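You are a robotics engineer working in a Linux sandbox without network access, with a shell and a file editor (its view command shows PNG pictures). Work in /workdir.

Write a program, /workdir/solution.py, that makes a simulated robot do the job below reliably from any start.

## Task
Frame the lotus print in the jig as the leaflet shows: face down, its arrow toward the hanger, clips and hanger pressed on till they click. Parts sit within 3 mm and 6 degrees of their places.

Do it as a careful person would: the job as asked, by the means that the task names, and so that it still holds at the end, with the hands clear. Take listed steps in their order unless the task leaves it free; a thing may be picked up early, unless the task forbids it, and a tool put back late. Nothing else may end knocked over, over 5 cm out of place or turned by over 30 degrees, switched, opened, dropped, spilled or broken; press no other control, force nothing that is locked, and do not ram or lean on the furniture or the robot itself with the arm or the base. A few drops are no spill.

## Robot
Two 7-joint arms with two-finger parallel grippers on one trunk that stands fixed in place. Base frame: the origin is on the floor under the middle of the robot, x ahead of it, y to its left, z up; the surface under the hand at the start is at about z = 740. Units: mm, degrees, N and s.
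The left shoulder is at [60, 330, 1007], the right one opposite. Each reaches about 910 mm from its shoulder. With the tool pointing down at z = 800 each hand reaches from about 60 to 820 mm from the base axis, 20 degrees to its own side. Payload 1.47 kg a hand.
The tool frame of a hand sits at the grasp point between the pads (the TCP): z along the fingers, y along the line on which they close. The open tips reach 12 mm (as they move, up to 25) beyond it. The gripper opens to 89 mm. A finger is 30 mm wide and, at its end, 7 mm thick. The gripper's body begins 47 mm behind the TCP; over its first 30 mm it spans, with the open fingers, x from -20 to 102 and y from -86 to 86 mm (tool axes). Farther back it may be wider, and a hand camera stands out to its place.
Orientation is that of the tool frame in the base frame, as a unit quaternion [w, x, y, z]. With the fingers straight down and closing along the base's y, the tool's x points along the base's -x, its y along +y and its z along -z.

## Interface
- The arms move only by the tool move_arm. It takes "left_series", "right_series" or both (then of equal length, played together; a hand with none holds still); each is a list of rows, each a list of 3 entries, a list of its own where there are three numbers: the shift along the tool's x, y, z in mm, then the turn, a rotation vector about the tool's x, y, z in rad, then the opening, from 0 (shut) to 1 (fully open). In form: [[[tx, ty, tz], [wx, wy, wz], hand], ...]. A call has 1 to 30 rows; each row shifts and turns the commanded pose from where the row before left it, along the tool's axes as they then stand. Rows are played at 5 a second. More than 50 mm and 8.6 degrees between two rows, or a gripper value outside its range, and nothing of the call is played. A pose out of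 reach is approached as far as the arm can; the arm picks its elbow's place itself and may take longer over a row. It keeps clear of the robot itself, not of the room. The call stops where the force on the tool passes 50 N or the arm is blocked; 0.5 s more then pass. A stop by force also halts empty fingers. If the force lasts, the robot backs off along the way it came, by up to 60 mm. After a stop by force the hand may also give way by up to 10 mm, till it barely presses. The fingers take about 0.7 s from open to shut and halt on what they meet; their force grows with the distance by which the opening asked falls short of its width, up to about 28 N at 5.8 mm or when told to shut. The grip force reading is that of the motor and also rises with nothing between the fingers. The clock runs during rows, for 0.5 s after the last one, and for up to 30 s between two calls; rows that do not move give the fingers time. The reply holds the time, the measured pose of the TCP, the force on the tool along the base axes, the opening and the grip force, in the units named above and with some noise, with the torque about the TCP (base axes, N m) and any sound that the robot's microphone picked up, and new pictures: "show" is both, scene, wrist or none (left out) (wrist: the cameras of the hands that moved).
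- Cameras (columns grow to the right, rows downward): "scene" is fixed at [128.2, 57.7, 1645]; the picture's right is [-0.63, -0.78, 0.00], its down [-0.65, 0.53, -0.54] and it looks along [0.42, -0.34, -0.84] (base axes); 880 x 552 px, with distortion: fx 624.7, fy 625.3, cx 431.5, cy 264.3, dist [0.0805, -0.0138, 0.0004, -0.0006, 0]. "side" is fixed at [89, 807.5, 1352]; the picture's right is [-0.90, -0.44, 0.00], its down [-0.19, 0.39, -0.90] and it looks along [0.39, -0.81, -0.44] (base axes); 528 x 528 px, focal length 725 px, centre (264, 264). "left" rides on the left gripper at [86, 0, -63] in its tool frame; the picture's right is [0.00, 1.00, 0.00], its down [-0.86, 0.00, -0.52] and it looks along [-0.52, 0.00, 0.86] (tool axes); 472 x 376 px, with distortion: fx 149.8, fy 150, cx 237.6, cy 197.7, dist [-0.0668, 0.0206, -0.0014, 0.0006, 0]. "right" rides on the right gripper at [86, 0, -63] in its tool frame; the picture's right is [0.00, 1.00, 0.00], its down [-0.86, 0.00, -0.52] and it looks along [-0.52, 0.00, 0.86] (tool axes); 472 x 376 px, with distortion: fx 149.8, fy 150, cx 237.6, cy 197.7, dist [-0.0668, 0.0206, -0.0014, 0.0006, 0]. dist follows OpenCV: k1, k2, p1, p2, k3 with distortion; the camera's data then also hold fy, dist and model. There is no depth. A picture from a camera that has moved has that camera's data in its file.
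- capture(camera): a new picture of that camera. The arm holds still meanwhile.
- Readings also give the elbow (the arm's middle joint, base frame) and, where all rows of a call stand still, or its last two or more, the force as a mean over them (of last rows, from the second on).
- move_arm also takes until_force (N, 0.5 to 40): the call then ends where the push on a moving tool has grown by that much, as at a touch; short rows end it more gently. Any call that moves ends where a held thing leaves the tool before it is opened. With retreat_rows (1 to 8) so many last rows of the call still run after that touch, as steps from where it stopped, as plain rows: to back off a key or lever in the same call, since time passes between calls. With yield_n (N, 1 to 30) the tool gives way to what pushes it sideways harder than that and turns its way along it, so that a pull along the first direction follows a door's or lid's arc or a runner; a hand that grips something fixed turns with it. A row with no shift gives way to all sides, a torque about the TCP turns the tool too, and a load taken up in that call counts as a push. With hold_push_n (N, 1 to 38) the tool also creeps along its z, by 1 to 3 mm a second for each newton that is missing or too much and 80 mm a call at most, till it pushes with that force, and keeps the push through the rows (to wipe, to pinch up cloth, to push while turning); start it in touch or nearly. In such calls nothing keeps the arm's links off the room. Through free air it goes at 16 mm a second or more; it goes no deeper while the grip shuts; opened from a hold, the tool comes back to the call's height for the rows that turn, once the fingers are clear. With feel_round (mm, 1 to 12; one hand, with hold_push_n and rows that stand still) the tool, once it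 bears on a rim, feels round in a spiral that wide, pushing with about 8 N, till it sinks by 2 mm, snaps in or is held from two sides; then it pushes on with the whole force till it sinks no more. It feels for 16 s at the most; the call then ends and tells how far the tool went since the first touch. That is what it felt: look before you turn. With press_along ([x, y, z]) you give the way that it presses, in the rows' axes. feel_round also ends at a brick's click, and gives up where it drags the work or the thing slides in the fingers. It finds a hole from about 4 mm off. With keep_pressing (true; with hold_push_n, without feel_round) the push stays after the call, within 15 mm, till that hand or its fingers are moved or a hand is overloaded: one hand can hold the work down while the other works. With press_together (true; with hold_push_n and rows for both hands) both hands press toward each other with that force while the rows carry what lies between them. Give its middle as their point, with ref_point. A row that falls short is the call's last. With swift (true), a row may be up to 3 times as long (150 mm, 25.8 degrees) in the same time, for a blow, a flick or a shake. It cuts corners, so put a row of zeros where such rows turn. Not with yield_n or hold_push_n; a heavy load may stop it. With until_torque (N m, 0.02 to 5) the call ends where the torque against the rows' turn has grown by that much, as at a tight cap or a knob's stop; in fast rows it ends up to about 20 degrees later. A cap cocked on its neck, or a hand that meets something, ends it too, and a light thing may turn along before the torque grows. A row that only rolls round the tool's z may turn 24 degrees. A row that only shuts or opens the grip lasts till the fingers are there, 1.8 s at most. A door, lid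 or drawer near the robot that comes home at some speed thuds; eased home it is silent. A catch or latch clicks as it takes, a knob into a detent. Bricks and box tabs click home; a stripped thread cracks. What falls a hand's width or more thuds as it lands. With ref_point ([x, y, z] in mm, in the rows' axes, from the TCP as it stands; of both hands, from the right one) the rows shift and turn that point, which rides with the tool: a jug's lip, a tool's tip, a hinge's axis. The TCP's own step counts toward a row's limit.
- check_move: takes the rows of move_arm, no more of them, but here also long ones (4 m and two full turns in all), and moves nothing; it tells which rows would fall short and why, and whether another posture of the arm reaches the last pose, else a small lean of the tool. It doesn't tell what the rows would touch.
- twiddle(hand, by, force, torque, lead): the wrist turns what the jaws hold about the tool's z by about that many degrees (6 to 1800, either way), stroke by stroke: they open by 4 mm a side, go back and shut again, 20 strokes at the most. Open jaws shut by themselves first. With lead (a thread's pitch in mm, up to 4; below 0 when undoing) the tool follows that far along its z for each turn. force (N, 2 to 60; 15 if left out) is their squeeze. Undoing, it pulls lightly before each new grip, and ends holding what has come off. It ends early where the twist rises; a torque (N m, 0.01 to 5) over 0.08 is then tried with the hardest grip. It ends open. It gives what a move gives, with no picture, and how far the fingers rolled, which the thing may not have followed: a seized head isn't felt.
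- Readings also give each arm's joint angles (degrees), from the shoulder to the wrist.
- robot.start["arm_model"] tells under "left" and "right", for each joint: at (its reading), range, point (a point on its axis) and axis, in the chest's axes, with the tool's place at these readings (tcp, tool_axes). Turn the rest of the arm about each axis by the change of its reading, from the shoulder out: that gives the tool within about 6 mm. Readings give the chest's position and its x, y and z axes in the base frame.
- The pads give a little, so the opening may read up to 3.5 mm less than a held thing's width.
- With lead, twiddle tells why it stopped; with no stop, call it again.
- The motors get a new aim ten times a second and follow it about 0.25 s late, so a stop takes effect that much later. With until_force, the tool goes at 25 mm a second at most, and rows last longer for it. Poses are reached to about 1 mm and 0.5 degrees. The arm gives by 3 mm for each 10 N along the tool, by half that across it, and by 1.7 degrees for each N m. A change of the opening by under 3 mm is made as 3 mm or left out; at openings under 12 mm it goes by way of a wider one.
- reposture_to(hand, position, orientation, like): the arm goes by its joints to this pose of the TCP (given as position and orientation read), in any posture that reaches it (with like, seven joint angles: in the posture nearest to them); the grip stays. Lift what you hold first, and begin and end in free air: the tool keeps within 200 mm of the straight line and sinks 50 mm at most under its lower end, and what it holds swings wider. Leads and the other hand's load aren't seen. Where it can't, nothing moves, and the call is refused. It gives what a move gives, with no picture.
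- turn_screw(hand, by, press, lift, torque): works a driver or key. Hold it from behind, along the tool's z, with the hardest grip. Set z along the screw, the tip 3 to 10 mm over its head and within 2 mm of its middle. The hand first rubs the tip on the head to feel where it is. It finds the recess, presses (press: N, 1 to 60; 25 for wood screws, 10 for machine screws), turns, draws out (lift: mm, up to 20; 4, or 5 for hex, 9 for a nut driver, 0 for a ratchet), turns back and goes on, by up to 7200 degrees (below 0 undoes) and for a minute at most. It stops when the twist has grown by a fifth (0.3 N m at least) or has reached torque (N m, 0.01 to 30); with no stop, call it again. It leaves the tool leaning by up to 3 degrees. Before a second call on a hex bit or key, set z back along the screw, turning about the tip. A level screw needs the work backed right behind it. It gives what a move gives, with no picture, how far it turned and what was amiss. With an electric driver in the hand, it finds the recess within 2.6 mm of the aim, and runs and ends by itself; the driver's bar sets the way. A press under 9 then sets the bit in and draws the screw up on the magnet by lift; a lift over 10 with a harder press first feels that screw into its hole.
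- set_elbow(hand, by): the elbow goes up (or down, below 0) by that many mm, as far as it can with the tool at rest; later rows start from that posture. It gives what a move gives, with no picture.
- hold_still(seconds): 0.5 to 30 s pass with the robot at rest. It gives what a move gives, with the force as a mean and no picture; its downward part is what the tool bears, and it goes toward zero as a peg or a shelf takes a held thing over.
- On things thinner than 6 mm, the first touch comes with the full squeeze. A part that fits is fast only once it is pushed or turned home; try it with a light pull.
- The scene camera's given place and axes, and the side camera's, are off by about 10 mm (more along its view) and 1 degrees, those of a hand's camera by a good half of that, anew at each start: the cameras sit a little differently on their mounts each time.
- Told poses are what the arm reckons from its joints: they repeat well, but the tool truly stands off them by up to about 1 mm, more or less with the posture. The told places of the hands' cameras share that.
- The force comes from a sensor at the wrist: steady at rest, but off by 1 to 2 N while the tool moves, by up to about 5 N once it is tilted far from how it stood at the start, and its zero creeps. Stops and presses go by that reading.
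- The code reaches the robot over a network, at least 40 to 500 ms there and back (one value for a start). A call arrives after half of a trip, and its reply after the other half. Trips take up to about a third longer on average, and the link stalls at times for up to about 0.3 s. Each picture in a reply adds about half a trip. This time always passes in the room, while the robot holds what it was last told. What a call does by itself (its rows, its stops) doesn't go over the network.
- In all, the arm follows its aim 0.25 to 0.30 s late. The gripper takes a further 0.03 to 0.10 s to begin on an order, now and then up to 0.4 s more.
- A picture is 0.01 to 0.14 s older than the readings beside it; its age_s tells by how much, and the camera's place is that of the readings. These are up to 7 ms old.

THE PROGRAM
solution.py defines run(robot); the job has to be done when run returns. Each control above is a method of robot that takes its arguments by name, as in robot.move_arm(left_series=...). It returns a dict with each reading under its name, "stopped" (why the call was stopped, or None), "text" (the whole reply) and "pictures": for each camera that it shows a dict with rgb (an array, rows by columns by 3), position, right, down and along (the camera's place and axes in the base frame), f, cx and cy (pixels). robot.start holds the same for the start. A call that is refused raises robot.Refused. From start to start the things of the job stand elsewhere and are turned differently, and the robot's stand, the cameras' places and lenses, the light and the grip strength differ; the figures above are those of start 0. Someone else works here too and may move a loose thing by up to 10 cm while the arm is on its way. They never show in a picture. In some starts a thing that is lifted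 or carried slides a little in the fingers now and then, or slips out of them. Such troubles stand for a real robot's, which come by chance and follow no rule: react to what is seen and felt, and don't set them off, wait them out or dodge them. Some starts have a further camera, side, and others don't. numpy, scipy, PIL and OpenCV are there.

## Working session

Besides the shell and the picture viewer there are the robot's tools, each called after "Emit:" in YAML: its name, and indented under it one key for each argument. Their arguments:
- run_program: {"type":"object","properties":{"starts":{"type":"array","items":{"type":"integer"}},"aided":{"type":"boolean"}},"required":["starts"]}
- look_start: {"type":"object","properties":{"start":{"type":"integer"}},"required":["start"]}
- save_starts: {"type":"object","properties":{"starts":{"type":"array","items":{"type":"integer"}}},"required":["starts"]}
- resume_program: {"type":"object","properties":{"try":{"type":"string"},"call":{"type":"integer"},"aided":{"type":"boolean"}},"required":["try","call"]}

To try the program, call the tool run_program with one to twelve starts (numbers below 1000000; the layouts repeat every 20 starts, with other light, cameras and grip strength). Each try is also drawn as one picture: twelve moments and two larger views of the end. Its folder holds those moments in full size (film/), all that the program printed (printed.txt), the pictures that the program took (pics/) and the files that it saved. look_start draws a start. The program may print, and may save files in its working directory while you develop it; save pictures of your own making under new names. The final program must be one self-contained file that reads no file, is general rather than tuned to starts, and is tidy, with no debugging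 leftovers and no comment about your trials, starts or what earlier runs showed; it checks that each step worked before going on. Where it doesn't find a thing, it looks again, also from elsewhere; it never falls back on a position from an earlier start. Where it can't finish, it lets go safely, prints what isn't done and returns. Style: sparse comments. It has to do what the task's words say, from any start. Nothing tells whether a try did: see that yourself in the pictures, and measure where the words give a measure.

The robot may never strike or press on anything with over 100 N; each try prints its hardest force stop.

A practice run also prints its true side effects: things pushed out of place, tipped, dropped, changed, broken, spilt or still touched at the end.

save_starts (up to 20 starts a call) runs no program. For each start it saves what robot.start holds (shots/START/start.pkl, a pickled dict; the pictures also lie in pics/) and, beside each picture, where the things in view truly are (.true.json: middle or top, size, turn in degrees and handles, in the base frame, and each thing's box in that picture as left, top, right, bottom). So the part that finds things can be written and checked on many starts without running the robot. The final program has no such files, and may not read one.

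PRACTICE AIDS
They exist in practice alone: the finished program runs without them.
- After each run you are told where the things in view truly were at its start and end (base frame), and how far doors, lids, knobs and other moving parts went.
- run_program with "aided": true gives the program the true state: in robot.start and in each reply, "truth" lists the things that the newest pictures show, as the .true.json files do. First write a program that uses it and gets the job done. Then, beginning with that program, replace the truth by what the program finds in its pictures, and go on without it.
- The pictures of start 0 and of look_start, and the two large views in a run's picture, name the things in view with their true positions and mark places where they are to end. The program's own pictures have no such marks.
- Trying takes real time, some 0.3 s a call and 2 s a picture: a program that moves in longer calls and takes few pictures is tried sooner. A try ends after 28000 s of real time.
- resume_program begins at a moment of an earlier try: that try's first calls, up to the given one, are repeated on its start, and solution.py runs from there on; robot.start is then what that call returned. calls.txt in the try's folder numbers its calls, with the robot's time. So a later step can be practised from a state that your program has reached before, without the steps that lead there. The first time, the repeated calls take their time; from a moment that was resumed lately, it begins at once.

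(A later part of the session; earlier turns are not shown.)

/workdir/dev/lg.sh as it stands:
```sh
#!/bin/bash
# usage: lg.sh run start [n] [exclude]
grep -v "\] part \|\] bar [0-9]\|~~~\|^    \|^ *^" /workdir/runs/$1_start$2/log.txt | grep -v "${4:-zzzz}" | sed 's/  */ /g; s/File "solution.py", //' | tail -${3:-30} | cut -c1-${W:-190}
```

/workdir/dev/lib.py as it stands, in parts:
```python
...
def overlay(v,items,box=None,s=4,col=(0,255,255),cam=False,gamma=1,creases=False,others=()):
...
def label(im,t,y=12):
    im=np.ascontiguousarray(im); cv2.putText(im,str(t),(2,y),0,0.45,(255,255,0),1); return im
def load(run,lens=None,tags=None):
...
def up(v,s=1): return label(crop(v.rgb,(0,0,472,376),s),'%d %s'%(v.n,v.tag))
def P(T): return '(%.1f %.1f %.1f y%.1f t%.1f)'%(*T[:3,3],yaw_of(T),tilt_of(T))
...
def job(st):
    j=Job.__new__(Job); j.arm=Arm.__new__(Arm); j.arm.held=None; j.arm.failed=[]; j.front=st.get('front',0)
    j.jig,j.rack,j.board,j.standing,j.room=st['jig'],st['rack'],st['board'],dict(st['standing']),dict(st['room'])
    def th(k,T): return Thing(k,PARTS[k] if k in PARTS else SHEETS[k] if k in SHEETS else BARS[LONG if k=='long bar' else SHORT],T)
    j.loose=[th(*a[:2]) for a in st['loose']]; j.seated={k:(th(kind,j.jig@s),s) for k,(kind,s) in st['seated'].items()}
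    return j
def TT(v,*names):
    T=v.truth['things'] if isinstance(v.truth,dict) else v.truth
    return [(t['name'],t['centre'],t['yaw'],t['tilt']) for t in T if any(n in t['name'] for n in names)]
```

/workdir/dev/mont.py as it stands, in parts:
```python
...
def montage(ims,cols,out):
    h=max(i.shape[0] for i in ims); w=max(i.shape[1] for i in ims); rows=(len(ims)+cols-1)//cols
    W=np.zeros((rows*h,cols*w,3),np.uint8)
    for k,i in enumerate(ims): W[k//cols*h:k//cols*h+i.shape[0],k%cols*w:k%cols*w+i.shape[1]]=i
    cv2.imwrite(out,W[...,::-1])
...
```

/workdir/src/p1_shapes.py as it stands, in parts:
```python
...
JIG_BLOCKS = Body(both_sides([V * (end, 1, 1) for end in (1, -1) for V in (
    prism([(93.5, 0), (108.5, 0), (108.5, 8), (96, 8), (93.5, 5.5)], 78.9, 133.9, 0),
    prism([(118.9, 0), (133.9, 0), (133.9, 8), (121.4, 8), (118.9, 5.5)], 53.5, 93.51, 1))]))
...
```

View /workdir/v/a.png

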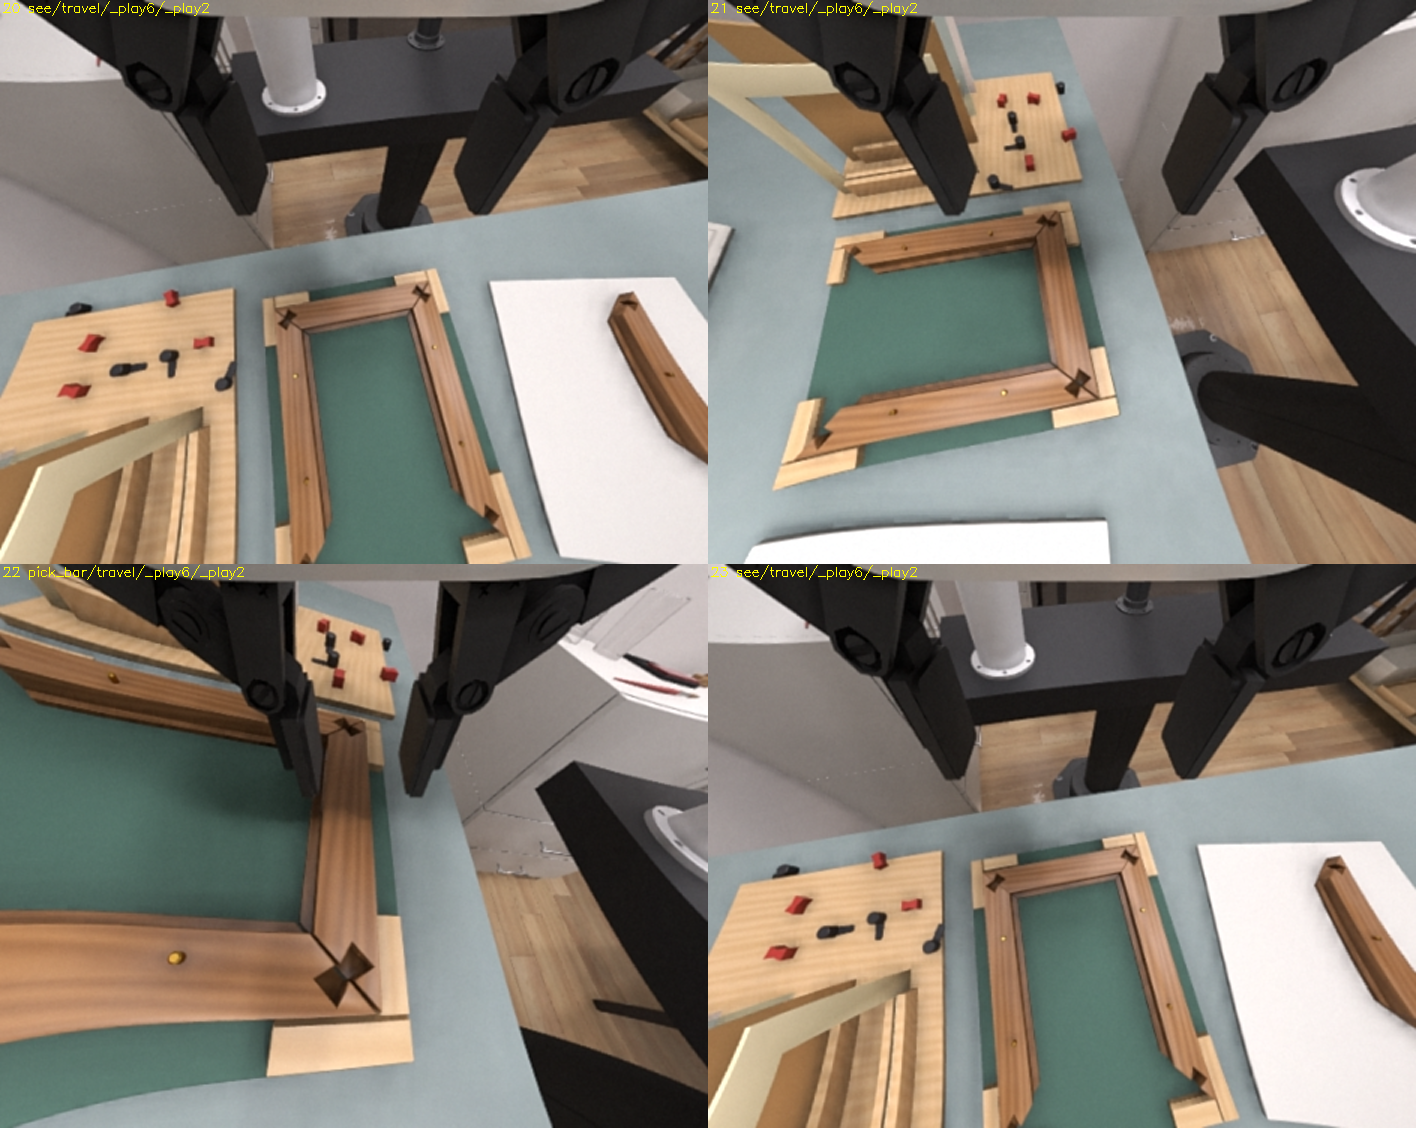

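```bash
cd /workdir && cat src/p3_arm.py
```

```text
def wire_points(prisms, spacing):
    body = Body(prisms)
    a, b = body.corners[body.edges.T]
    return np.concatenate([np.linspace(p, q, int(np.linalg.norm(q - p) / spacing) + 2) for p, q in zip(a, b)])


WIRES = {kind: wire_points(body.prisms, 3) for kind, body in PARTS.items()}


@functools.lru_cache(64)
def finger_points(width):
    y, z = width / 2, tip_reach(width)
    blade = [(x, y + out, z - up) for out, up in ((0, 0), (3.5, 0), (7, 0), (0, 8), (7, 8), (0, 20), (7, 20)) for x in np.linspace(-15.5, 15.5, 9)]
    rib = [(x, y + 14, z - up) for up in (12, 24) for x in (-7.5, 0, 7.5)]
    return np.concatenate(both_sides([np.array(blade + rib)]))


HOUSING = wire_points([box(-21, 21, -46, 46, -78, -47), box(-28, 28, -44, 44, -95, -70), prism(disc(0, 0, 40, 8), -150, -85),
                       box(68, 104, -18, 18, -85, -46), box(38, 76, -8, 8, -135, -78), box(-55, -28, -17, 17, -120, -77),
                       prism(disc(0, 0, 62, 8), -380, -150)], 11)


@functools.lru_cache(64)
def housing_points(width):
    y, z = width / 2, tip_reach(width)
    links = [(y + 14, z - 32), (y + 18, z - 40), (y + 26, z - 47), (y + 34, z - 54), (y + 42, z - 62), (y + 42, z - 75)]
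    return np.r_[HOUSING, [(x, side * y, z) for y, z in links for side in (1, -1) for x in (-18, -6, 6, 18)]]


class Relief:
    """Height map of a scene, for checking how far things stay above it."""
    CORNER, SIZE = np.array([100.0, -1100.0]), (900, 1600)

    def __init__(self, scene, table):
        self.maps = {0: np.full(self.SIZE, table, np.float32)}
        prisms = [apply(T, V) for body, T in scene for V in body.prisms]
        for V in sorted(prisms, key=lambda V: V[:, 2].max()):
            hull = cv2.convexHull((V[:, :2] - self.CORNER)[:, ::-1].round().astype(np.int32))
            cv2.fillConvexPoly(self.maps[0], hull, float(max(V[:, 2].max(), table)))

    def height(self, points, margin=0):
        if margin not in self.maps:
            self.maps[margin] = cv2.dilate(self.maps[0], cv2.getStructuringElement(cv2.MORPH_ELLIPSE, (2 * margin + 1,) * 2))
        i, j = np.moveaxis((np.asarray(points)[..., :2] - self.CORNER + 0.5).astype(int), -1, 0)
        return self.maps[margin][i.clip(0, self.SIZE[0] - 1), j.clip(0, self.SIZE[1] - 1)]

    def resting(self, T, foot):
        """Where a thing that is about at pose T comes to rest on the points of its foot."""
        level = flat(*T[:2, 3], 0, yaw_of(T))
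        plane = linprog([1, *foot.mean(0)[:2]], -np.c_[np.ones(len(foot)), foot[:, :2]], -self.height(apply(level, foot)), bounds=(None, None)).x
        return level @ shift(z=plane[0]) @ turn(np.degrees(np.arctan([plane[2], -plane[1], 0])))

    def gap(self, poses, points, margin):
        """For each pose, the least height of its points over whatever lies within a margin of them."""
        poses = np.asarray(poses)
        placed = points @ np.swapaxes(poses[..., :3, :3], -1, -2) + poses[..., None, :3, 3]
        return (placed[..., 2] - self.height(placed, margin)).min(-1)

    def hand_gap(self, poses, width, margin=8, load=None):
        points = np.r_[finger_points(width), housing_points(width)]
        return self.gap(poses, points if load is None else np.r_[points, load], margin)


def heading(T):
    return bearing(T[:3, 3] - SHOULDER)


def yaw_and_lean(T):
    """Splits a tool pose into a yaw and a tilt (a rotation vector in tool axes)."""
    axis = np.cross(-Z, T[:3, 2])
    lean = axis / max(np.linalg.norm(axis), 1e-9) * (180 - tilt_of(T))
    upright = turn(-lean) @ T
    return bearing(-upright[:, 0]), lean @ upright[:3, :3]


def forearm(T):
    """About how the forearm points, in tool axes, with the elbow up."""
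    wrist = apply(T, -330 * Z) - SHOULDER
    slope = np.radians(np.clip(8 + 0.016 * np.hypot(*wrist[:2]) + 0.165 * wrist[2], 10, 100))
    return (np.sin(slope) * unit(wrist * (1, 1, 0)) - np.cos(slope) * Z) @ T[:3, :3]


def wrist_turn(T):
    """About what the last joint reads at this pose; it ends near 175 either way."""
    return -bearing(forearm(T))


def strain(T):
    """0 for a pose that is easy for the arm, 1 at the end of its reach or where its wrist is wound up or straight."""
    wrist, bend = apply(T, -330 * Z) - SHOULDER, np.degrees(np.arccos(forearm(T)[2]))
    return max(0, (abs(wrist_turn(T)) - 130) / 32, (np.linalg.norm(wrist) - 660) / 65, (330 - np.hypot(*wrist[:2])) / 100, (26 - bend) / 14)


def reading_pose(reply, side):
    w, x, y, z = reply[side + "_orientation"]
    T = shift(*reply[side + "_position"])
    T[:3, :3] = Rotation.from_quat([x, y, z, w]).as_matrix()
    return T


def rows_for(start, poses, opening):
    steps = [inv(a) @ b for a, b in zip([start] + poses[:-1], poses)]
    return [[D[:3, 3].tolist(), np.radians(rotvec_of(D)).tolist(), opening] for D in steps]


def line(start, end, step=45.0, degrees=8.0):
    D = inv(start) @ end
    n = int(max(np.linalg.norm(D[:3, 3]) / step, np.linalg.norm(rotvec_of(D)) / degrees)) + 1
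    return [start @ shift(*D[:3, 3] * k / n) @ turn(rotvec_of(D) * k / n) for k in range(1, n + 1)]


class Arm:
    """The right arm. Every move is reckoned from the measured pose."""

    def __init__(self, robot):
        self.robot, self.asked, self.held, self.clicked, self.failed, self.zero = robot, WIDE, None, False, [], np.zeros(3)
        self.lens = {"told": MOUNT.copy(), "mount": MOUNT, "gain": np.ones(3, np.float32)}
        self.read(robot.start)

    def read(self, reply):
        self.reply, self.pose = reply, reading_pose(reply, "right")
        self.width, self.force = reply["right_grip_width"], np.array(reply["right_ft_force"])
        self.clicked |= any(sound in str(reply.get("heard")) for sound in ("snap", "click"))
        if self.held and ("left the tool" in str(reply["stopped"]) or self.width < self.held.grip / 3):
            thing, self.held = self.held, None
            thing.T = self.pose @ thing.in_hand
            raise Lost(thing, "slipped out of the fingers")

    def call(self, control, **arguments):
        try:
            self.read(getattr(self.robot, control)(**arguments))
        except self.robot.Refused as refusal:
            raise Trouble(f"{control} was refused: {refusal}") from None

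    def play(self, poses, settle=0, look=False, **options):
        """Plays poses as rows. Gives a view if asked to look, else whether a force stopped the call."""
        poses = list(poses) or [self.pose]
        rows = rows_for(self.pose, poses + poses[-1:] * settle, float(np.clip(self.asked / WIDE, 0, 1)))
        for i in range(0, len(rows), 30):
            show = {"show": "wrist"} if look and i + 30 >= len(rows) else {}
            self.call("move_arm", right_series=rows[i:i + 30], **show, **options)
            if self.reply["stopped"]:
                break
        if look:
            shown = self.reply.get("pictures") or {}
            return View(shown["right"], self.pose, self.width, self.lens) if "right" in shown else self.look()
        return bool(self.reply["stopped"])

    def load(self):
        return apply(self.held.in_hand, wire_points(self.held.body.prisms, 12)) if self.held else None

    def look(self):
        reply = self.robot.capture(camera="right")
        self.clicked |= "snap" in str(reply.get("heard"))
        return View(reply["pictures"]["right"], self.pose, self.width, self.lens)

    def move(self, T, step=45.0, settle=1, **options):
        return self.play(line(self.pose, T, step), settle, **options)

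    def rise(self, height, step=45.0, **options):
        return self.move(shift(z=height) @ self.pose, step, **options)

    def jaws(self, width, **options):
        self.asked = width
        return self.play([], 1, **options)

    def touch(self, *way, force=2.0, step=1.5):
        """Goes slowly through some poses till the push has grown by the force; tells whether it did."""
        legs = list(zip((self.pose,) + way, way))
        step = max(step, sum(np.linalg.norm((b - a)[:3, 3]) for a, b in legs) / (29 - len(legs)))
        return self.play([T for a, b in legs for T in line(a, b, step)], 1, until_force=force)

    def reach(self, *way, force=3.0, step=3.0):
        """Like touch, for a way that should be free: goes on after a stop that does not repeat. Tells whether it got through."""
        for _ in range(4):
            before = self.pose
            if not self.touch(*way, force=force, step=step) or np.linalg.norm((self.pose - way[-1])[:3, 3]) < 2:
                return True
            if np.linalg.norm((self.pose - before)[:3, 3]) < 2.5:
                break
            way = way[-1:]
        return False

    def push(self, limit):
        """Pushes straight down, little by little, till a click or the force limit; then eases off."""
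        inward = unit((SHOULDER - self.pose[:3, 3]) * (1, 1, 0))
        for i in range(int(limit / 2)):
            load = self.force - self.zero
            if self.clicked or load[2] > limit:
                break
            self.move(shift(*0.13 * load * (1, 1, 0) + (2 if i else 3.5) * (0.3 * inward - Z)) @ self.pose)
            log('push', self.pose[:3, 3], self.force - self.zero, self.clicked)  #dbg
        self.move(shift(*(self.force - self.zero) * (0.13, 0.13, 0.4)) @ self.pose)

    def route(self, T, height, pace):
        """Poses up to a height, across and down to T. The wrist turns the way that it can go, and far only while upright."""
        (yaw0, lean0), (yaw1, lean1) = yaw_and_lean(self.pose), yaw_and_lean(T)
        yaw0 += 360 * round((180 + heading(self.pose) - self.reply["right_joint angles"][6] - yaw0) / 360)
        yaw1 += 360 * round((180 + heading(T) - wrist_turn(T) - yaw1) / 360)
        a, b = np.r_[self.pose[:2, 3], max(self.pose[2, 3], height), yaw0, lean0], np.r_[T[:2, 3], max(T[2, 3], height), yaw1, lean1]
        upright = [np.r_[c[:4], 0, 0, 0] for c in (a, b) if np.linalg.norm(c[4:]) > 20 and abs(yaw1 - yaw0) > 25]
        stops = [a]
        for c in upright + [b]:
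            n = int(max(np.linalg.norm((c - stops[-1])[:3]) / 90, np.linalg.norm((c - stops[-1])[3:]) / 18) / pace) + 1
            stops += list(np.linspace(stops[-1], c, n + 1)[1:])
        across = [hand(c[:3], c[3]) @ turn(c[4:]) for c in stops]
        up = line(self.pose, across[0], 45 * pace) if a[2] > self.pose[2, 3] else []
        return up, across[1:], (line(across[-1], T, 45 * pace) if b[2] > T[2, 3] else [])

    def raise_elbow(self):
        reach = unit(apply(self.pose, -330 * Z) - SHOULDER)
        elbow = np.array(self.reply["right_elbow"]) - SHOULDER
        if abs(unit(elbow - elbow @ reach * reach) @ unit(np.cross(Z, reach))) > 0.5:
            self.call("set_elbow", hand="right", by=250)

    def unwind(self):
        """Brings the arm back to its usual posture, high over the table."""
        self.rise(max(1080 - self.pose[2, 3], 0), 20)
        self.move(shift(*(np.array([450, -280, 1080]) - self.pose[:3, 3])) @ self.pose, 25)
        self.call("reposture_to", hand="right", position=[450, -280, 1080], orientation=[0, 1, 0, 0], like=[0, -15, 0, 115, 0, 80, 5])

    def travel(self, T, relief, width=None, settle=2, **options):
        """Goes to T at the lowest height that keeps the hand and its load clear."""
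        widths, load = {self.width, self.width if width is None else width}, self.load()
        for again in False, True:
            if again or self.reply["right_joint angles"][5] < 0:
                self.unwind()
            elif relief.hand_gap(self.pose, self.width, 3, load) > 4:
                self.raise_elbow()
            for height in np.arange(min(self.pose[2, 3], T[2, 3]), 1200, 12):
                up, across, down = self.route(T, height, 0.42 if self.held else 1.0)
                dense = [U for a, b in zip(([self.pose] + up)[-1:] + across, across) for U in line(a, b, 12)]
                if all(relief.hand_gap(dense, w, 8, load).min() > 7 for w in widths):
                    break
            else:
                raise Trouble("there is no free way for the hand")
            if width is not None and up and abs(width - self.asked) > 3:
                self.play(up)
                up = []
            self.asked = self.asked if width is None else width
            result = self.play(up + up[-1:] + across + (across[-1:] + down if down else []), settle, swift=not self.held, **options)
            if np.linalg.norm((self.pose - T)[:3, 3]) < 8 and np.linalg.norm(rotvec_of(inv(T) @ self.pose)) < 4:
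                return result
        raise Trouble("the arm does not get where it should")

    def take(self, thing, grip):
        """Comes down on a thing from close above and shuts the fingers on it."""
        if not self.reach(grip.tool, force=4):
            self.failed.append(grip.tool)
            raise Lost(thing, "has something in its way")
        self.jaws(0)
        off = (inv(self.pose) @ grip.tool)[:3, 3]
        log('take', thing.kind, grip.width, self.width, off, self.force)  #dbg
        least = max(grip.width - 4.2, grip.width / 3) if grip.direct else grip.width / 3
        if not least < self.width < grip.width + (2 if grip.direct else 4):
            self.failed.append(grip.tool)
            self.jaws(grip.opening)
            raise Lost(thing, "was missed by the fingers")
        self.held, thing.grip, thing.in_hand = thing, grip.width, shift(off[0], 0, off[2]) @ grip.in_hand

    def is_new(self, tool, reach=7):
        """Whether a tool pose is unlike those that have failed."""
        return not any(np.linalg.norm((T - tool)[:3, 3]) < reach and np.linalg.norm(rotvec_of(inv(T) @ tool)) < 10 for T in self.failed)

    def untried(self, grips):
        return (grip for grip in grips if self.is_new(grip.tool))

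    def release(self, play=6.0, **options):
        thing, self.held = self.held, None
        thing.T = self.pose @ thing.in_hand
        return self.jaws(thing.grip + play, **options)

    def park_left(self):
        """Takes the left hand out of the way, above everything on the table."""
        start = reading_pose(self.reply, "left")
        up = shift(z=max(1050 - start[2, 3], 0)) @ start
        aside = shift(400 - up[0, 3], 480 - up[1, 3]) @ up
        self.call("move_arm", left_series=rows_for(start, line(start, up) + line(up, aside), 1.0)[:30])


def viewpoint(target, yaw, height, back=0.0, pitch=0.0):
    """Tool pose that has the camera a height over the target, and back from it on the camera's side."""
    T = hand((0, 0, 0), yaw, pitch)
    return shift(*(np.asarray(target) + apply(turn(Z * yaw), (-back, 0, height)) - (T @ MOUNT)[:3, 3])) @ T
```

```bash
cd /workdir && for s in 57 45; do echo == $s; W=150 dev/lg.sh 019 $s 400 | grep -v "^ line\|Traceback\|^$\|rough\|calibrate\|floor\|rack" | awk '/CKPT left/{p=1} /CKPT near/{p=0} p' | head -42; done
```

```text
== 57
[c25 p13] CKPT left bar 25
[c26 p14] bar again [ 1.23 -0.9 0.62] [0.35 0.02 0.03] 0.99
[c28 p14] take long bar 28.0 28.1 [ 0.13 -0.08 0.73] [-0.1 -0.4 1.5]
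[c30 p15] jig [ 0.4 -0.11 0. ] 0.53 160.0
[c30 p15] jig [1.43 0.13 0. ] 0.85 164.0
[c30 p15] in hand long bar [-1.26 1.11 0.02 -0.02 0.04 -2.9 ] [0.49] [176.]
[c32 p15] bar down [-1.16 0.81 7.91] [-0.3 -2.8 1.5] [-0.12, 0.15, 0.58]
[c34 p15] bar down [-0.98 1.69 7.53] [-0.9 -2.3 1.1] [-0.02, 0.08, 0.4]
[c36 p15] bar down [ 0.26 0.85 15.01] [-0.4 -1.6 -0.1] [-0.04, 0.0, 0.22]
[c38 p15] bar down [-1.13 1.09 14.21] [-0.3 -1.5 -0.3] [-0.04, -0.02, 0.21]
[c40 p15] bar down [-0.28 0.43 15.54] [ 0. -1.4 -0.7] [-0.02, -0.05, 0.17]
[c42 p15] bar down [ 2.02 0.24 14.8 ] [ 0.2 -2.7 -0.4] [-0.08, 0.04, 0.37]
[c44 p15] bar down [-2.19 -0. 11.96] [-0.1 -2.9 0.4] [-0.1, 0.09, 0.46]
[c46 p15] bar down [-0.38 -0.3 8.11] [ 0.7 -3.8 0.1] [-0.1, 0.11, 0.56]
<run_path>.Trouble: the long bar does not go down into the jig
[c47 p16] jig [-0.02 0.58 0. ] 0.72 138.0
[c47 p16] jig [-0.02 0.58 0. ] 0.72 138.0
[c47 p16] in hand long bar [ 0.79 -0.5 -0.03 -0.02 -0.01 -0.51] [0.56] [176.]
[c49 p16] bar down [-0.59 1.31 8.22] [ 1.2 -3.4 0.4] [-0.11, 0.15, 0.52]
[c51 p16] bar down [-0.42 0.4 8.27] [ 1.2 -3.2 0.4] [-0.08, 0.12, 0.47]
[c53 p16] bar down [ 0.9 -1.35 15.6 ] [ 0.6 -2.8 -0.2] [-0.09, 0.06, 0.41]
[c55 p16] bar down [-0.54 0.01 9.48] [-1.1 -2.9 0.6] [-0.1, 0.03, 0.5]
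[c57 p16] bar down [-0.11 1.33 9.63] [ 0.3 -1.6 0.4] [0.02, 0.08, 0.19]
[c59 p16] bar down [ 1.64 -0.81 14.84] [ 0.6 -2.4 -0.2] [-0.06, 0.02, 0.34]
[c61 p16] bar down [-2.31 -0.94 11.69] [ 0.1 -2.7 0.2] [-0.09, 0.05, 0.43]
[c63 p16] bar down [-0.61 -0.31 9.97] [ 1.3 -2.4 0.3] [-0.06, 0.06, 0.34]
<run_path>.Trouble: the long bar does not go down into the jig
[c64 p17] jig [-0.12 0.07 0. ] 0.86 134.0
[c64 p17] in hand long bar [ 0.89 0.65 -0.18 -0.02 0. 0.51] [0.47] [188.]
[c66 p17] bar down [-0.17 -1.16 12.38] [-0.3 -2.4 -0.6] [-0.04, -0.02, 0.34]
[c68 p17] bar down [0.3 1.22 6.47] [ 0.8 -1.5 0.6] [-0.05, 0.1, 0.33]
[c70 p17] bar down [0.69 0.56 6.64] [ 0.3 -2. 0.7] [-0.04, 0.02, 0.29]
[c72 p17] bar down [-0.91 -0.82 12.23] [ 0.7 -1.9 0.7] [-0.04, 0.11, 0.26]
[c74 p17] bar down [-0.46 1.66 7.26] [ 0.4 -0.6 0.6] [-0.04, 0.07, 0.15]
[c76 p17] bar down [1.8 1.02 7.07] [ 0.5 -1.2 0.6] [0.0, 0.05, 0.23]
[c78 p17] bar down [-2.41 -0.85 13.49] [-0.7 -1.7 2.1] [-0.07, 0.1, 0.35]
[c80 p17] bar down [-0.07 -1.09 7.23] [-0.3 -2.7 1.6] [-0.03, 0.09, 0.42]
<run_path>.Trouble: the long bar does not go down into the jig
[c81 p18] jig [0.39 0.61 0. ] 0.83 144.0
[c81 p18] in hand long bar [ 1.11 0.12 -0.33 -0.03 -0.02 0.77] [0.6] [193.]
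[c83 p18] bar down [-0.75 -0.88 10.84] [ 0.8 -1.8 1. ] [-0.03, 0.09, 0.12]
<run_path>.Lost: the long bar slipped out of the fingers
== 45
[c26 p13] CKPT left bar 26
[c27 p14] bar again [ 1.77 -0.45 -0.23] [-0.31 -0. -0.12] 0.97
[c29 p14] take long bar 28.0 28.1 [-0.53 -0.37 -0.31] [-0.3 0.2 0.2]
[c30 p14] DROPPED long bar 23 29 (548.6 -130.8 782.0 y-165.1 t0.2)
<run_path>.Lost: the long bar was dropped
[c33 p16] jig [ 0.67 -0.38 0. ] 0.77 124.0
[c33 p16] jig [ 0.67 -0.37 0. ] 0.77 124.0
[c33 p16] fallen bar (542.8 -116.5 765.8 y-153.0 t13.1) 0.61 [0.74 0.62 0.65 0.55 0.4 0.55 0.62 0.61 0.74 0.43 0.52 0.43]
[c33 p16] TRUTH ('long frame bar', [552.0, -133.0, 768.0], -152.0, 6) mine [ 551. -133. 771.] -153 13
[c34 p17] bar again [-1.11 0.64 -0.12] [0.03 0.01 0.33] 0.68
[c36 p17] take long bar 28.0 28.5 [ 0.95 -0.28 0.2 ] [-0.3 0.5 0.5]
[c37 p18] jig [-0.44 0.34 -0. ] 0.86 115.0
[c37 p18] in hand long bar [-1. 0.73 0.29 0.01 0. 0.39] [0.7] [222.]
[c39 p18] bar down [-0.02 -0.47 5.86] [0.5 0.4 0.6] [-0.06, 0.03, 0.0]
[c41 p18] bar down [0.03 0.92 6.03] [-0.3 0.4 0.4] [-0.07, -0.1, 0.0]
[c43 p18] bar down [0.74 0.92 6.02] [-0.2 0.2 0.8] [-0.02, 0.11, 0.01]
[c45 p18] bar down [-1.32 -1.37 10.56] [-0.8 -0.1 0.8] [-0.05, -0.2, -0.04]
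[c47 p18] bar down [-0.27 2.22 5.63] [-0.4 0.6 0.1] [-0.08, -0.09, 0.01]
[c49 p18] bar down [1.91 2.06 5.65] [-1. 0.1 0.8] [-0.05, -0.15, -0.01]
[c51 p18] bar down [-2.24 -0.61 12.47] [-0.9 0. -0.3] [-0.05, -0.06, -0.02]
[c53 p18] bar down [-0.17 -1.04 5.64] [0. 0.2 0. ] [-0.07, -0.08, -0.03]
<run_path>.Trouble: the long bar does not go down into the jig
[c54 p19] jig [0.11 0.01 0. ] 0.83 114.0
[c54 p19] in hand long bar [-1.05 -0.13 0.41 0.02 -0.01 -0.35] [0.63] [238.]
[c56 p19] bar down [ 0.25 -0.09 11.16] [-0.2 0.3 -0.5] [-0.05, -0.04, 0.0]
[c58 p19] bar down [-0.18 -1.61 10.69] [-1.3 0.5 0. ] [-0.08, -0.07, 0.0]
[c60 p19] bar down [0.85 0.11 5.26] [0.2 0.6 0.1] [-0.09, -0.13, -0.02]
[c62 p19] bar down [-0.68 -0.89 11.08] [-1.4 0.4 0.4] [-0.06, -0.07, 0.02]
[c64 p19] bar down [0.75 1.41 5.16] [-0.2 0.5 0.7] [-0.06, 0.12, -0.01]
[c66 p19] bar down [1.92 0.65 5.12] [-0.5 0.6 0.4] [-0.06, -0.17, 0.01]
[c68 p19] bar down [-1.66 -1.61 11.79] [-0.7 0.5 0.5] [-0.07, -0.14, 0.01]
[c70 p19] bar down [-0.81 -1.52 9.87] [-0.5 0.6 -0.3] [-0.06, -0.07, 0.01]
<run_path>.Trouble: the long bar does not go down into the jig
[c71 p20] jig [-0.06 0.1 0. ] 0.81 116.0
[c71 p20] in hand long bar [-0.01 0.01 0.06 0. 0. -0.17] [0.63] [238.]
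[c73 p20] bar down [-0.05 0.16 8.7 ] [-0.3 0.7 -0.5] [-0.1, -0.05, 0.0]
[c75 p20] bar down [-0.13 1.13 9.42] [-0.4 0.3 -0.6] [-0.04, -0.06, 0.0]
[c77 p20] bar down [1.08 0.19 5.28] [-0.1 0.3 -0.1] [-0.02, -0.03, -0.02]
[c79 p20] bar down [-0.8 -1.67 10.3 ] [-0.7 0.5 0.1] [-0.07, -0.07, 0.02]
[c81 p20] bar down [-1.12 1.83 10.21] [-1.2 0.1 0. ] [-0.04, -0.05, -0.01]
[c83 p20] bar down [2.44 0.86 4.53] [-0.1 0.6 0.4] [-0.07, -0.07, 0.0]
[c85 p20] bar down [-2.46 -1.27 11.43] [-0.5 0.5 0.3] [-0.07, -0.09, -0.01]
```

```bash
cd /workdir && sed -n 1,62p src/p5_grasp.py
```

```text
Grip = collections.namedtuple("Grip", "tool in_hand width opening direct", defaults=(True,))


class Thing:
    def __init__(self, kind, body, T):
        self.kind, self.body, self.T = kind, body, T
        self.grip = self.in_hand = None

    @property
    def middle(self):
        return apply(self.T, self.body.corners.mean(0))


def bar_grip(offset, side, pitch, depth):
    """Tool pose in a bar's axes that has the pads' lowest corner at an offset along it and a depth under its top."""
    T = hand((0, 0, 0), side, pitch)
    corner = apply(T, (-15 * np.sign(pitch), 0, tip_reach(BAR_WIDTH)))
    return shift(*(np.array([offset, BAR_WIDTH / 2, BAR_HEIGHT - depth]) - corner)) @ T


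def bar_grips(bar, seat, relief):
    """Yields the grips, best first, with room for the hand both where the bar lies and at its seat."""
    half = bar.body.corners[:, 0].max()
    options = []
    for side, forward, pitch, depth in itertools.product((0, 180), np.arange(40 - half, half - 39, 12), (0, 10, -10, 20, -20), (9, 6.5)):
        G = bar_grip(forward * (1 if side else -1), side, pitch, depth)
        hard = max(strain(bar.T @ G), strain(shift(z=40) @ bar.T @ G), strain(seat @ G))
        if hard < 1:
            cost = abs(forward - max(half - 95, 0)) / 30 + abs(pitch) / 8 + 4 * hard + 9 - depth
            options += [(cost, G, 11), (cost + 2, G, 6)]
    for _, G, play in sorted(options, key=lambda item: item[0]):
        if min(relief.hand_gap(bar.T @ G, BAR_WIDTH + play, play // 5), relief.hand_gap(seat @ G, BAR_WIDTH + 6, 1)) > 0.7:
            yield Grip(bar.T @ G, inv(G), BAR_WIDTH, BAR_WIDTH + play)


def bar_pushes(bar, relief, ground):
    """Yields (start, end, the bar's pose afterwards) for pushes of the shut fingers on an end of a bar, along it or across it."""
    half, foot, level = bar.body.corners[:, 0].max(), bar_foot(bar.body), flat(*bar.T[:3, 3], yaw_of(bar.T))
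    moves = [((end * (half - 14), y), -end * X, distance) for end in (1, -1) for y in (14, 4, 24, -8) for distance in (45, 90)]
    moves += [((end * (half - inset), 14), side * Y, distance) for end in (1, -1) for side in (1, -1) for inset in (32, 14, 0) for distance in (25, 45, 80)]
    for (x, y), way, distance in moves:
        pivot = level @ shift(-0.41 * half * np.sign(x), 14)
        swing = pivot @ turn(Z * np.degrees(np.arctan(way[1] * distance / (x + 0.41 * half * np.sign(x))))) @ inv(pivot)
        way, after = level[:3, :3] @ way, swing @ shift(*level[:3, 0] * way[0] * distance) @ bar.T
        if ground.gap(line(bar.T, after, 10), foot, 0).min() < min(ground.gap(bar.T, foot, 0), 0) - 2:
            continue
        for yaw in bearing(way) + np.array([90, 270, 0, 180]):
            T = hand(apply(bar.T, (x, y, BAR_HEIGHT)) + Z * (tip_reach(0) - 8), yaw)
            start = next(U for U in (shift(*-back * way) @ T for back in itertools.count(0, 2)) if bar.body.distance(bar.T, apply(U, finger_points(0))).min() > 3.5)
            end = shift(*(distance + 4) * way) @ start
            if max(strain(start), strain(end)) < 0.9 and relief.hand_gap(line(start, end, 4), 0, 2).min() > 1:
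                yield start, end, after
                break


def sheet_grips(sheet, relief, can_lay):
    """Yields the face grips, best first, of a sheet that lies or leans anyhow; each with the lift that turns it to the pads."""
    thick, options = THICK[sheet.kind], []
    for (E, half), (other, _) in zip(SHEET_EDGES, SHEET_EDGES[2:] + SHEET_EDGES[:2]):
        edge = sheet.T @ E
```

```bash
cd /workdir/dev; cat > t70.py <<'E'
from lib import *
V=load('019_start57'); W=load('019_start45')
def ov(v):
    st=v.state; j=job(st); items=[(JIG_BLOCKS,j.jig)]
    return label(overlay(v,items,s=2),'%d %s'%(v.n,v.tag))
ims=[up(V[i],1.5) for i in (13,14,15)]+[up(W[i],1.5) for i in (16,17,18)]
montage(ims,3,'/workdir/v/a.png')
for i in range(12,17): print(i,TT(V[i],'long','jig'),P(V[i].tool))
for i in range(16,20): print(i,TT(W[i],'long','jig'),P(W[i].tool))
E
python3 t70.py
```

```text
12 [('green framing jig', [608.0, -190.0, 750.0], -90.0, 0), ('long frame bar', [622.0, 182.0, 756.0], 6.0, 0), ('long frame bar', [609.0, -265.0, 762.0], 0.0, 0)] (608.2 -166.0 859.1 y-89.5 t179.7)
13 [('green framing jig', [608.0, -190.0, 750.0], -90.0, 0), ('long frame bar', [622.0, 182.0, 756.0], 6.0, 0), ('long frame bar', [609.0, -265.0, 762.0], 0.0, 0)] (580.0 174.4 810.0 y-174.1 t169.9)
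14 [('green framing jig', [608.0, -190.0, 750.0], -90.0, 0), ('long frame bar', [608.0, -113.0, 778.0], -180.0, 8), ('long frame bar', [609.0, -265.0, 762.0], 0.0, 0)] (650.0 -109.3 810.7 y0.2 t169.7)
15 [('green framing jig', [608.0, -189.0, 750.0], -90.0, 0), ('long frame bar', [609.0, -111.0, 778.0], -180.0, 11), ('long frame bar', [609.0, -265.0, 762.0], 0.0, 0)] (651.1 -106.3 810.8 y-3.1 t169.6)
16 [('green framing jig', [608.0, -189.0, 750.0], -90.0, 0), ('long frame bar', [609.0, -111.0, 778.0], 180.0, 12), ('long frame bar', [609.0, -265.0, 762.0], 0.0, 0)] (651.0 -107.0 811.5 y-3.7 t169.9)
16 [('green framing jig', [558.0, -240.0, 750.0], -90.0, 0), ('long frame bar', [552.0, -133.0, 768.0], -152.0, 6), ('long frame bar', [559.0, -316.0, 762.0], 0.0, 0)] (567.0 -127.7 823.2 y26.7 t166.9)
17 [('green framing jig', [558.0, -240.0, 750.0], -90.0, 0), ('long frame bar', [558.0, -164.0, 783.0], -180.0, 8), ('long frame bar', [559.0, -316.0, 762.0], 0.0, 0)] (576.1 -160.4 808.2 y0.1 t179.8)
18 [('green framing jig', [558.0, -240.0, 750.0], -90.0, 0), ('long frame bar', [558.0, -162.0, 782.0], -180.0, 6), ('long frame bar', [559.0, -316.0, 762.0], 0.0, 0)] (576.3 -159.3 808.2 y0.3 t179.7)
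19 [('green framing jig', [558.0, -240.0, 750.0], -90.0, 0), ('long frame bar', [560.0, -163.0, 783.0], 180.0, 5), ('long frame bar', [559.0, -316.0, 762.0], 0.0, 0)] (577.7 -160.0 809.0 y-0.2 t179.5)
```

View /workdir/v/a.png

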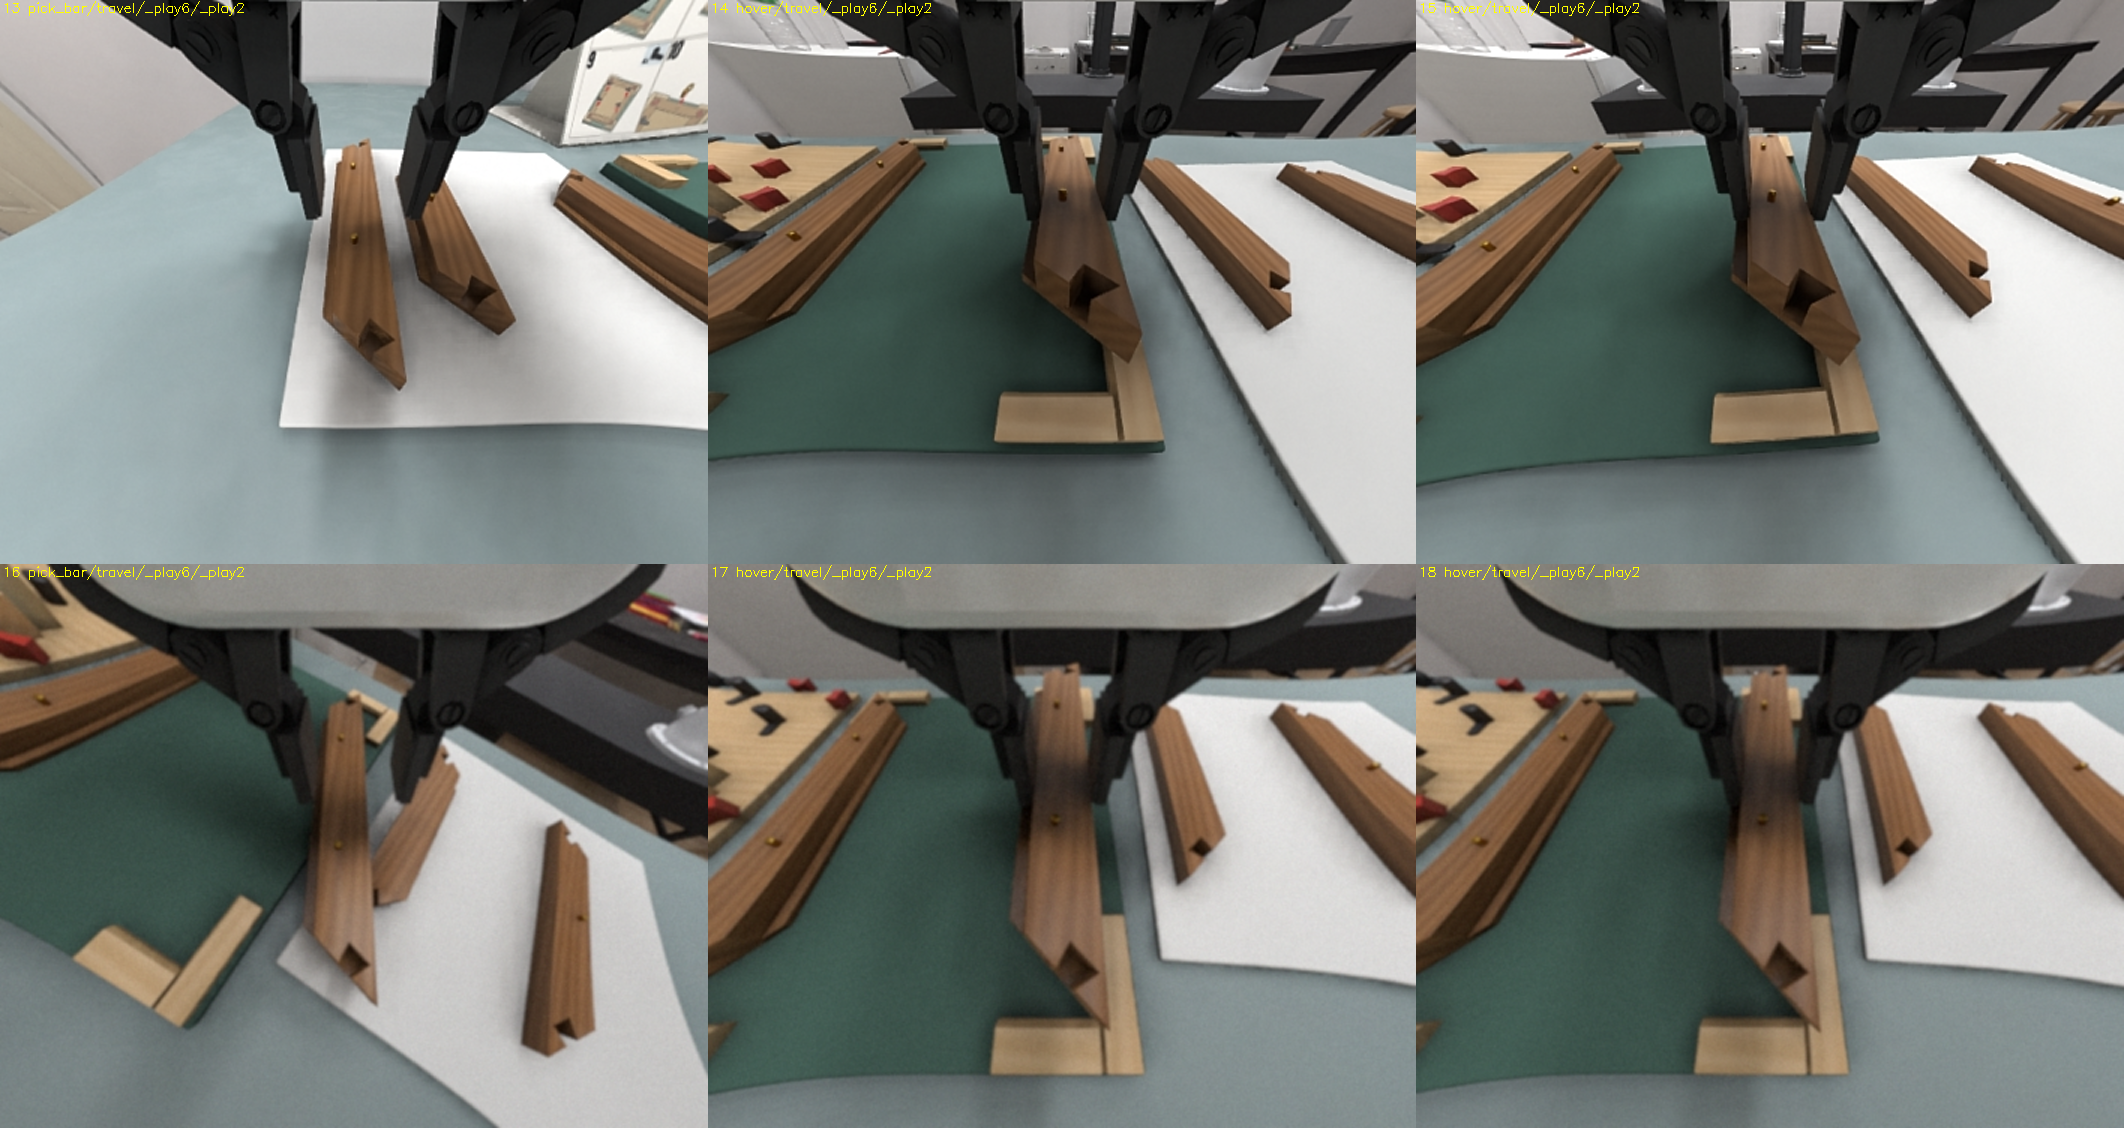

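```bash
cd /workdir && grep -n "^def \|^class " src/p2_vision.py src/p1_shapes.py | cut -c1-200 && sed -n '/^def fit(/,/^def fit_pose/p' src/p2_vision.py && sed -n '/^def fit_pose/,/^def /p' src/p2_vision.py | head -12; sed -n '/^def nudge/,/^def /p' src/p1_shapes.py; cat dev/dbg.py
```

```text
src/p2_vision.py:4:class View:
src/p2_vision.py:120:def in_sight(eye, points, scene):
src/p2_vision.py:126:def find_edges(image, uv, normals, radius, tint=None):
src/p2_vision.py:142:def fit(views, model, sigma, scene=(), radii=(3, 2, 1.5, 1.2), spacing=2.5, start=None, passive=0, tinted=True):
src/p2_vision.py:184:def fit_pose(views, bodies, T, sigma, scene=(), **options):
src/p2_vision.py:190:def chroma(image):
src/p2_vision.py:196:def grid(frame, x_range, y_range, step):
src/p2_vision.py:201:def pooled(layers, unseen=0.0):
src/p2_vision.py:207:def match_outline(layer, points, polygon, yaws, rim=8.0, hole=None):
src/p1_shapes.py:19:class Trouble(Exception):
src/p1_shapes.py:23:class Lost(Trouble):
src/p1_shapes.py:31:def unit(v):
src/p1_shapes.py:35:def shift(x=0.0, y=0.0, z=0.0):
src/p1_shapes.py:41:def turn(rotvec):
src/p1_shapes.py:47:def rotvec_of(T):
src/p1_shapes.py:51:def inv(T):
src/p1_shapes.py:58:def apply(T, points):
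src/p1_shapes.py:62:def flat(x, y, z, yaw=0.0):
src/p1_shapes.py:66:def nudge(T, x):
src/p1_shapes.py:70:def wrap(angle, period=360.0):
src/p1_shapes.py:74:def bearing(v):
src/p1_shapes.py:78:def yaw_of(T):
src/p1_shapes.py:82:def tilt_of(T):
src/p1_shapes.py:86:def apart(a, b):
src/p1_shapes.py:90:def hand(point, yaw, pitch=0.0, roll=0.0):
src/p1_shapes.py:95:def rect(x0, x1, y0, y1):
src/p1_shapes.py:99:def disc(x, y, radius, corners=20):
src/p1_shapes.py:104:def prism(polygon, low, high, along=2):
src/p1_shapes.py:109:def box(x0, x1, y0, y1, z0, z1):
src/p1_shapes.py:113:class Body:
src/p1_shapes.py:152:def tip_reach(width):
src/p1_shapes.py:156:def both_sides(prisms):
src/p1_shapes.py:160:def pads(width):
src/p1_shapes.py:166:def knuckles(width):
src/p1_shapes.py:180:def bar_body(half):
src/p1_shapes.py:207:def lying(name):
def fit(views, model, sigma, scene=(), radii=(3, 2, 1.5, 1.2), spacing=2.5, start=None, passive=0, tinted=True):
    """Moves parameters x, from zero, till the bodies model(x, view) (camera frame) lie on the pictures' edges.

    Returns x and, for each body, the share of its outline that lies on an edge and the number of points tried.
    A model that holds the gripper itself ends with passive bodies, which only hide others.
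    """
    sigma = np.asarray(sigma, float)
    x = np.zeros(len(sigma)) if start is None else np.array(start, float)
    images = [view.image for view in views]
    for radius in radii:
        matches, tried = [], 0
        for view, image in zip(views, images):
            bodies = model(x, view)
            fixed = [(body, view.seen(T)) for body, T in scene] + ([] if passive else view.gripper())
            counts = np.zeros(len(bodies))
            for i, (body, T) in enumerate(bodies[:len(bodies) - passive]):
                points, uv, normals = view.outline(body, T, bodies[:i] + bodies[i + 1:] + fixed, spacing)
                counts[i] = len(points)
                if len(points):
                    offset, strength = find_edges(image, uv, normals, radius, body.tint if tinted else None)
                    ok = strength > 3
                    matches.append((view, i, points[ok], (uv + offset[:, None] * normals)[ok], normals[ok]))
            tried = tried + counts
        if not matches:
            return x, np.zeros(len(tried)), tried

        def misfit(x):
            placed = {id(view): model(x, view) for view in views}
            return np.concatenate([((view.pixels(apply(placed[id(view)][i][1], points)) - uv) * normals).sum(1)
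                                   for view, i, points, uv, normals in matches])

        r = misfit(x)
        J = np.array([(misfit(x + d) - r) / 0.01 for d in np.eye(len(x)) * 0.01]).T
        step = np.zeros(len(x))
        for scale in (radius, radius / 2) + (max(0.3, radius / 5),) * 6:
            weight = 1 / (1 + ((r + J @ step) / scale) ** 2) / 0.5 ** 2
            step = -np.linalg.solve(J.T * weight @ J + np.diag(sigma ** -2), J.T * weight @ r + x / sigma ** 2)
        x = x + step
    owner = np.concatenate([np.full(len(m[2]), m[1]) for m in matches])
    return x, np.bincount(owner, abs(r + J @ step) < 0.7, len(tried)) / np.maximum(tried, 1), tried


def fit_pose(views, bodies, T, sigma, scene=(), **options):
def fit_pose(views, bodies, T, sigma, scene=(), **options):
    """Refines the common base pose T of some bodies; sigma is the prior spread in their own axes."""
    x, share, tried = fit(views, lambda x, view: [(body, view.seen(nudge(T, x))) for body in bodies], sigma, scene, **options)
    return nudge(T, x), share @ tried / max(tried.sum(), 1), tried.sum()


def chroma(image):
def nudge(T, x):
    return T @ shift(*x[:3]) @ turn(x[3:6])


def wrap(angle, period=360.0):
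import pickle, time, traceback, os
np.set_printoptions(suppress=True, linewidth=200, precision=2)
RESUME=None
class D: tag=''; n=0; calls=0; f=None; t0=time.time(); robot=None; truth={}
def log(*a):
    if D.f is None: D.f=open('log.txt','w')
    print('[c%d p%d]'%(D.calls,D.n),*[round(float(v),2) if isinstance(v,(float,np.floating)) else v for v in a],file=D.f,flush=True)
def P(T): return '(%.1f %.1f %.1f y%.1f t%.1f)'%(*T[:3,3],yaw_of(T),tilt_of(T))
class Spy:
    def __init__(s,robot):
        s._r=robot; s.start=robot.start; s.Refused=robot.Refused; D.cf=open('moves.txt','w')
    def __getattr__(s,name):
        f=getattr(s._r,name)
        def g(**kw):
            t=time.time(); D.calls+=1; r=f(**kw)
            if 'right_position' in r:
                o={k:v for k,v in kw.items() if not k.endswith('series')}
                extra={k:v for k,v in r.items() if not k.startswith(('left','right','chest')) and k not in('text','pictures','truth','stopped','time_s')}
                print(D.calls,name,len(kw.get('right_series',[])),o,'t',r['time_s'],r['right_position'],'w',r['right_grip_width'],r['right_finger_force'],'F',r['right_ft_force'],'M',r['right_moment'],'J',np.round(r['right_joint angles']).astype(int),'E',np.round(r['right_elbow']).astype(int),'STOP '+str(r['stopped']) if r['stopped'] else '',extra or '','%.1fs'%(time.time()-t),file=D.cf,flush=True)
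            if D.calls==3 or 'click' in r.get('text','') or kw.get('feel_round'): print('   TEXT',[l for l in r['text'].splitlines() if not l.startswith(('left','right','chest','truth'))][:6] if D.calls>3 else '',file=D.cf,flush=True)
            if r.get('truth'): D.truth=r['truth']
            return r
        return g
_vi=View.__init__
def _view_init(self,picture,reading,width,lens):
    _vi(self,picture,reading,width,lens); self.n=D.n
    os.makedirs('views',exist_ok=True); pickle.dump((dict(picture),width,D.tag,D.truth,reading,_state()),open('views/%03d.pkl'%D.n,'wb')); D.n+=1
View.__init__=_view_init

D.job=None
def _state():
    j=D.job
    if j is None: return None
    f=lambda t:(t.kind,t.T.copy(),None if t.in_hand is None else t.in_hand.copy())
    import inspect
    return dict(front=j.front,jig=j.jig,rack=j.rack,board=j.board,lens=dict(j.arm.lens),standing=dict(j.standing),room=dict(j.room),loose=[f(t) for t in j.loose],seated={k:(t.kind,s) for k,(t,s) in j.seated.items()},held=f(j.arm.held) if j.arm.held else None,stack=[q.function for q in inspect.stack(0)[2:9]][::-1])
_ji=Bench.__init__
def _job_init(self,robot):
    cv2.setNumThreads(1); _ji(self,Spy(robot)); D.job=self
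Bench.__init__=_job_init

_play=Arm.play
def _play2(self,poses,settle=0,look=False,**o):
    poses=list(poses); r=_play(self,poses,settle,look,**o)
    if poses and not self.reply['stopped']: print('   ERR',D.calls,settle,(self.pose-poses[-1])[:3,3].round(2),rotvec_of(inv(poses[-1])@self.pose).round(2),file=D.cf)
    return r
Arm.play=_play2
def ckpt(job,name):
    st=_state(); st['calls']=D.calls+getattr(D,'base',0); st['asked']=job.arm.asked
    os.makedirs('ckpt',exist_ok=True); pickle.dump(st,open('ckpt/%s.pkl'%name.replace(' ','_'),'wb')); log('CKPT',name,st['calls'])
def _thing(k,T=None,ih=None):
    t=Thing(k,PARTS[k] if k in PARTS else SHEETS[k] if k in SHEETS else BARS[LONG if k=='long bar' else SHORT],T); t.in_hand=ih; return t
def restore(job,path):
    st=pickle.load(open(path,'rb')); job.jig,job.rack,job.board,job.standing=st['jig'],st['rack'],st['board'],st['standing']
    job.room={k:min(v,88) for k,v in st['room'].items()}; job.arm.lens.update(st['lens']); job.loose=[_thing(*a) for a in st['loose']]; job.seated={k:(_thing(kind,job.jig@s),s) for k,(kind,s) in st['seated'].items()}
    job.front=st.get('front',job.rack[0,3]-199); job.arm.asked=st['asked']; D.base=st['calls']
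def truth(*names):
    T=D.truth['things'] if isinstance(D.truth,dict) else D.truth
    return [(t['name'],t['centre'],t['yaw'],t['tilt']) for t in T if any(n in t['name'] for n in names)]
```

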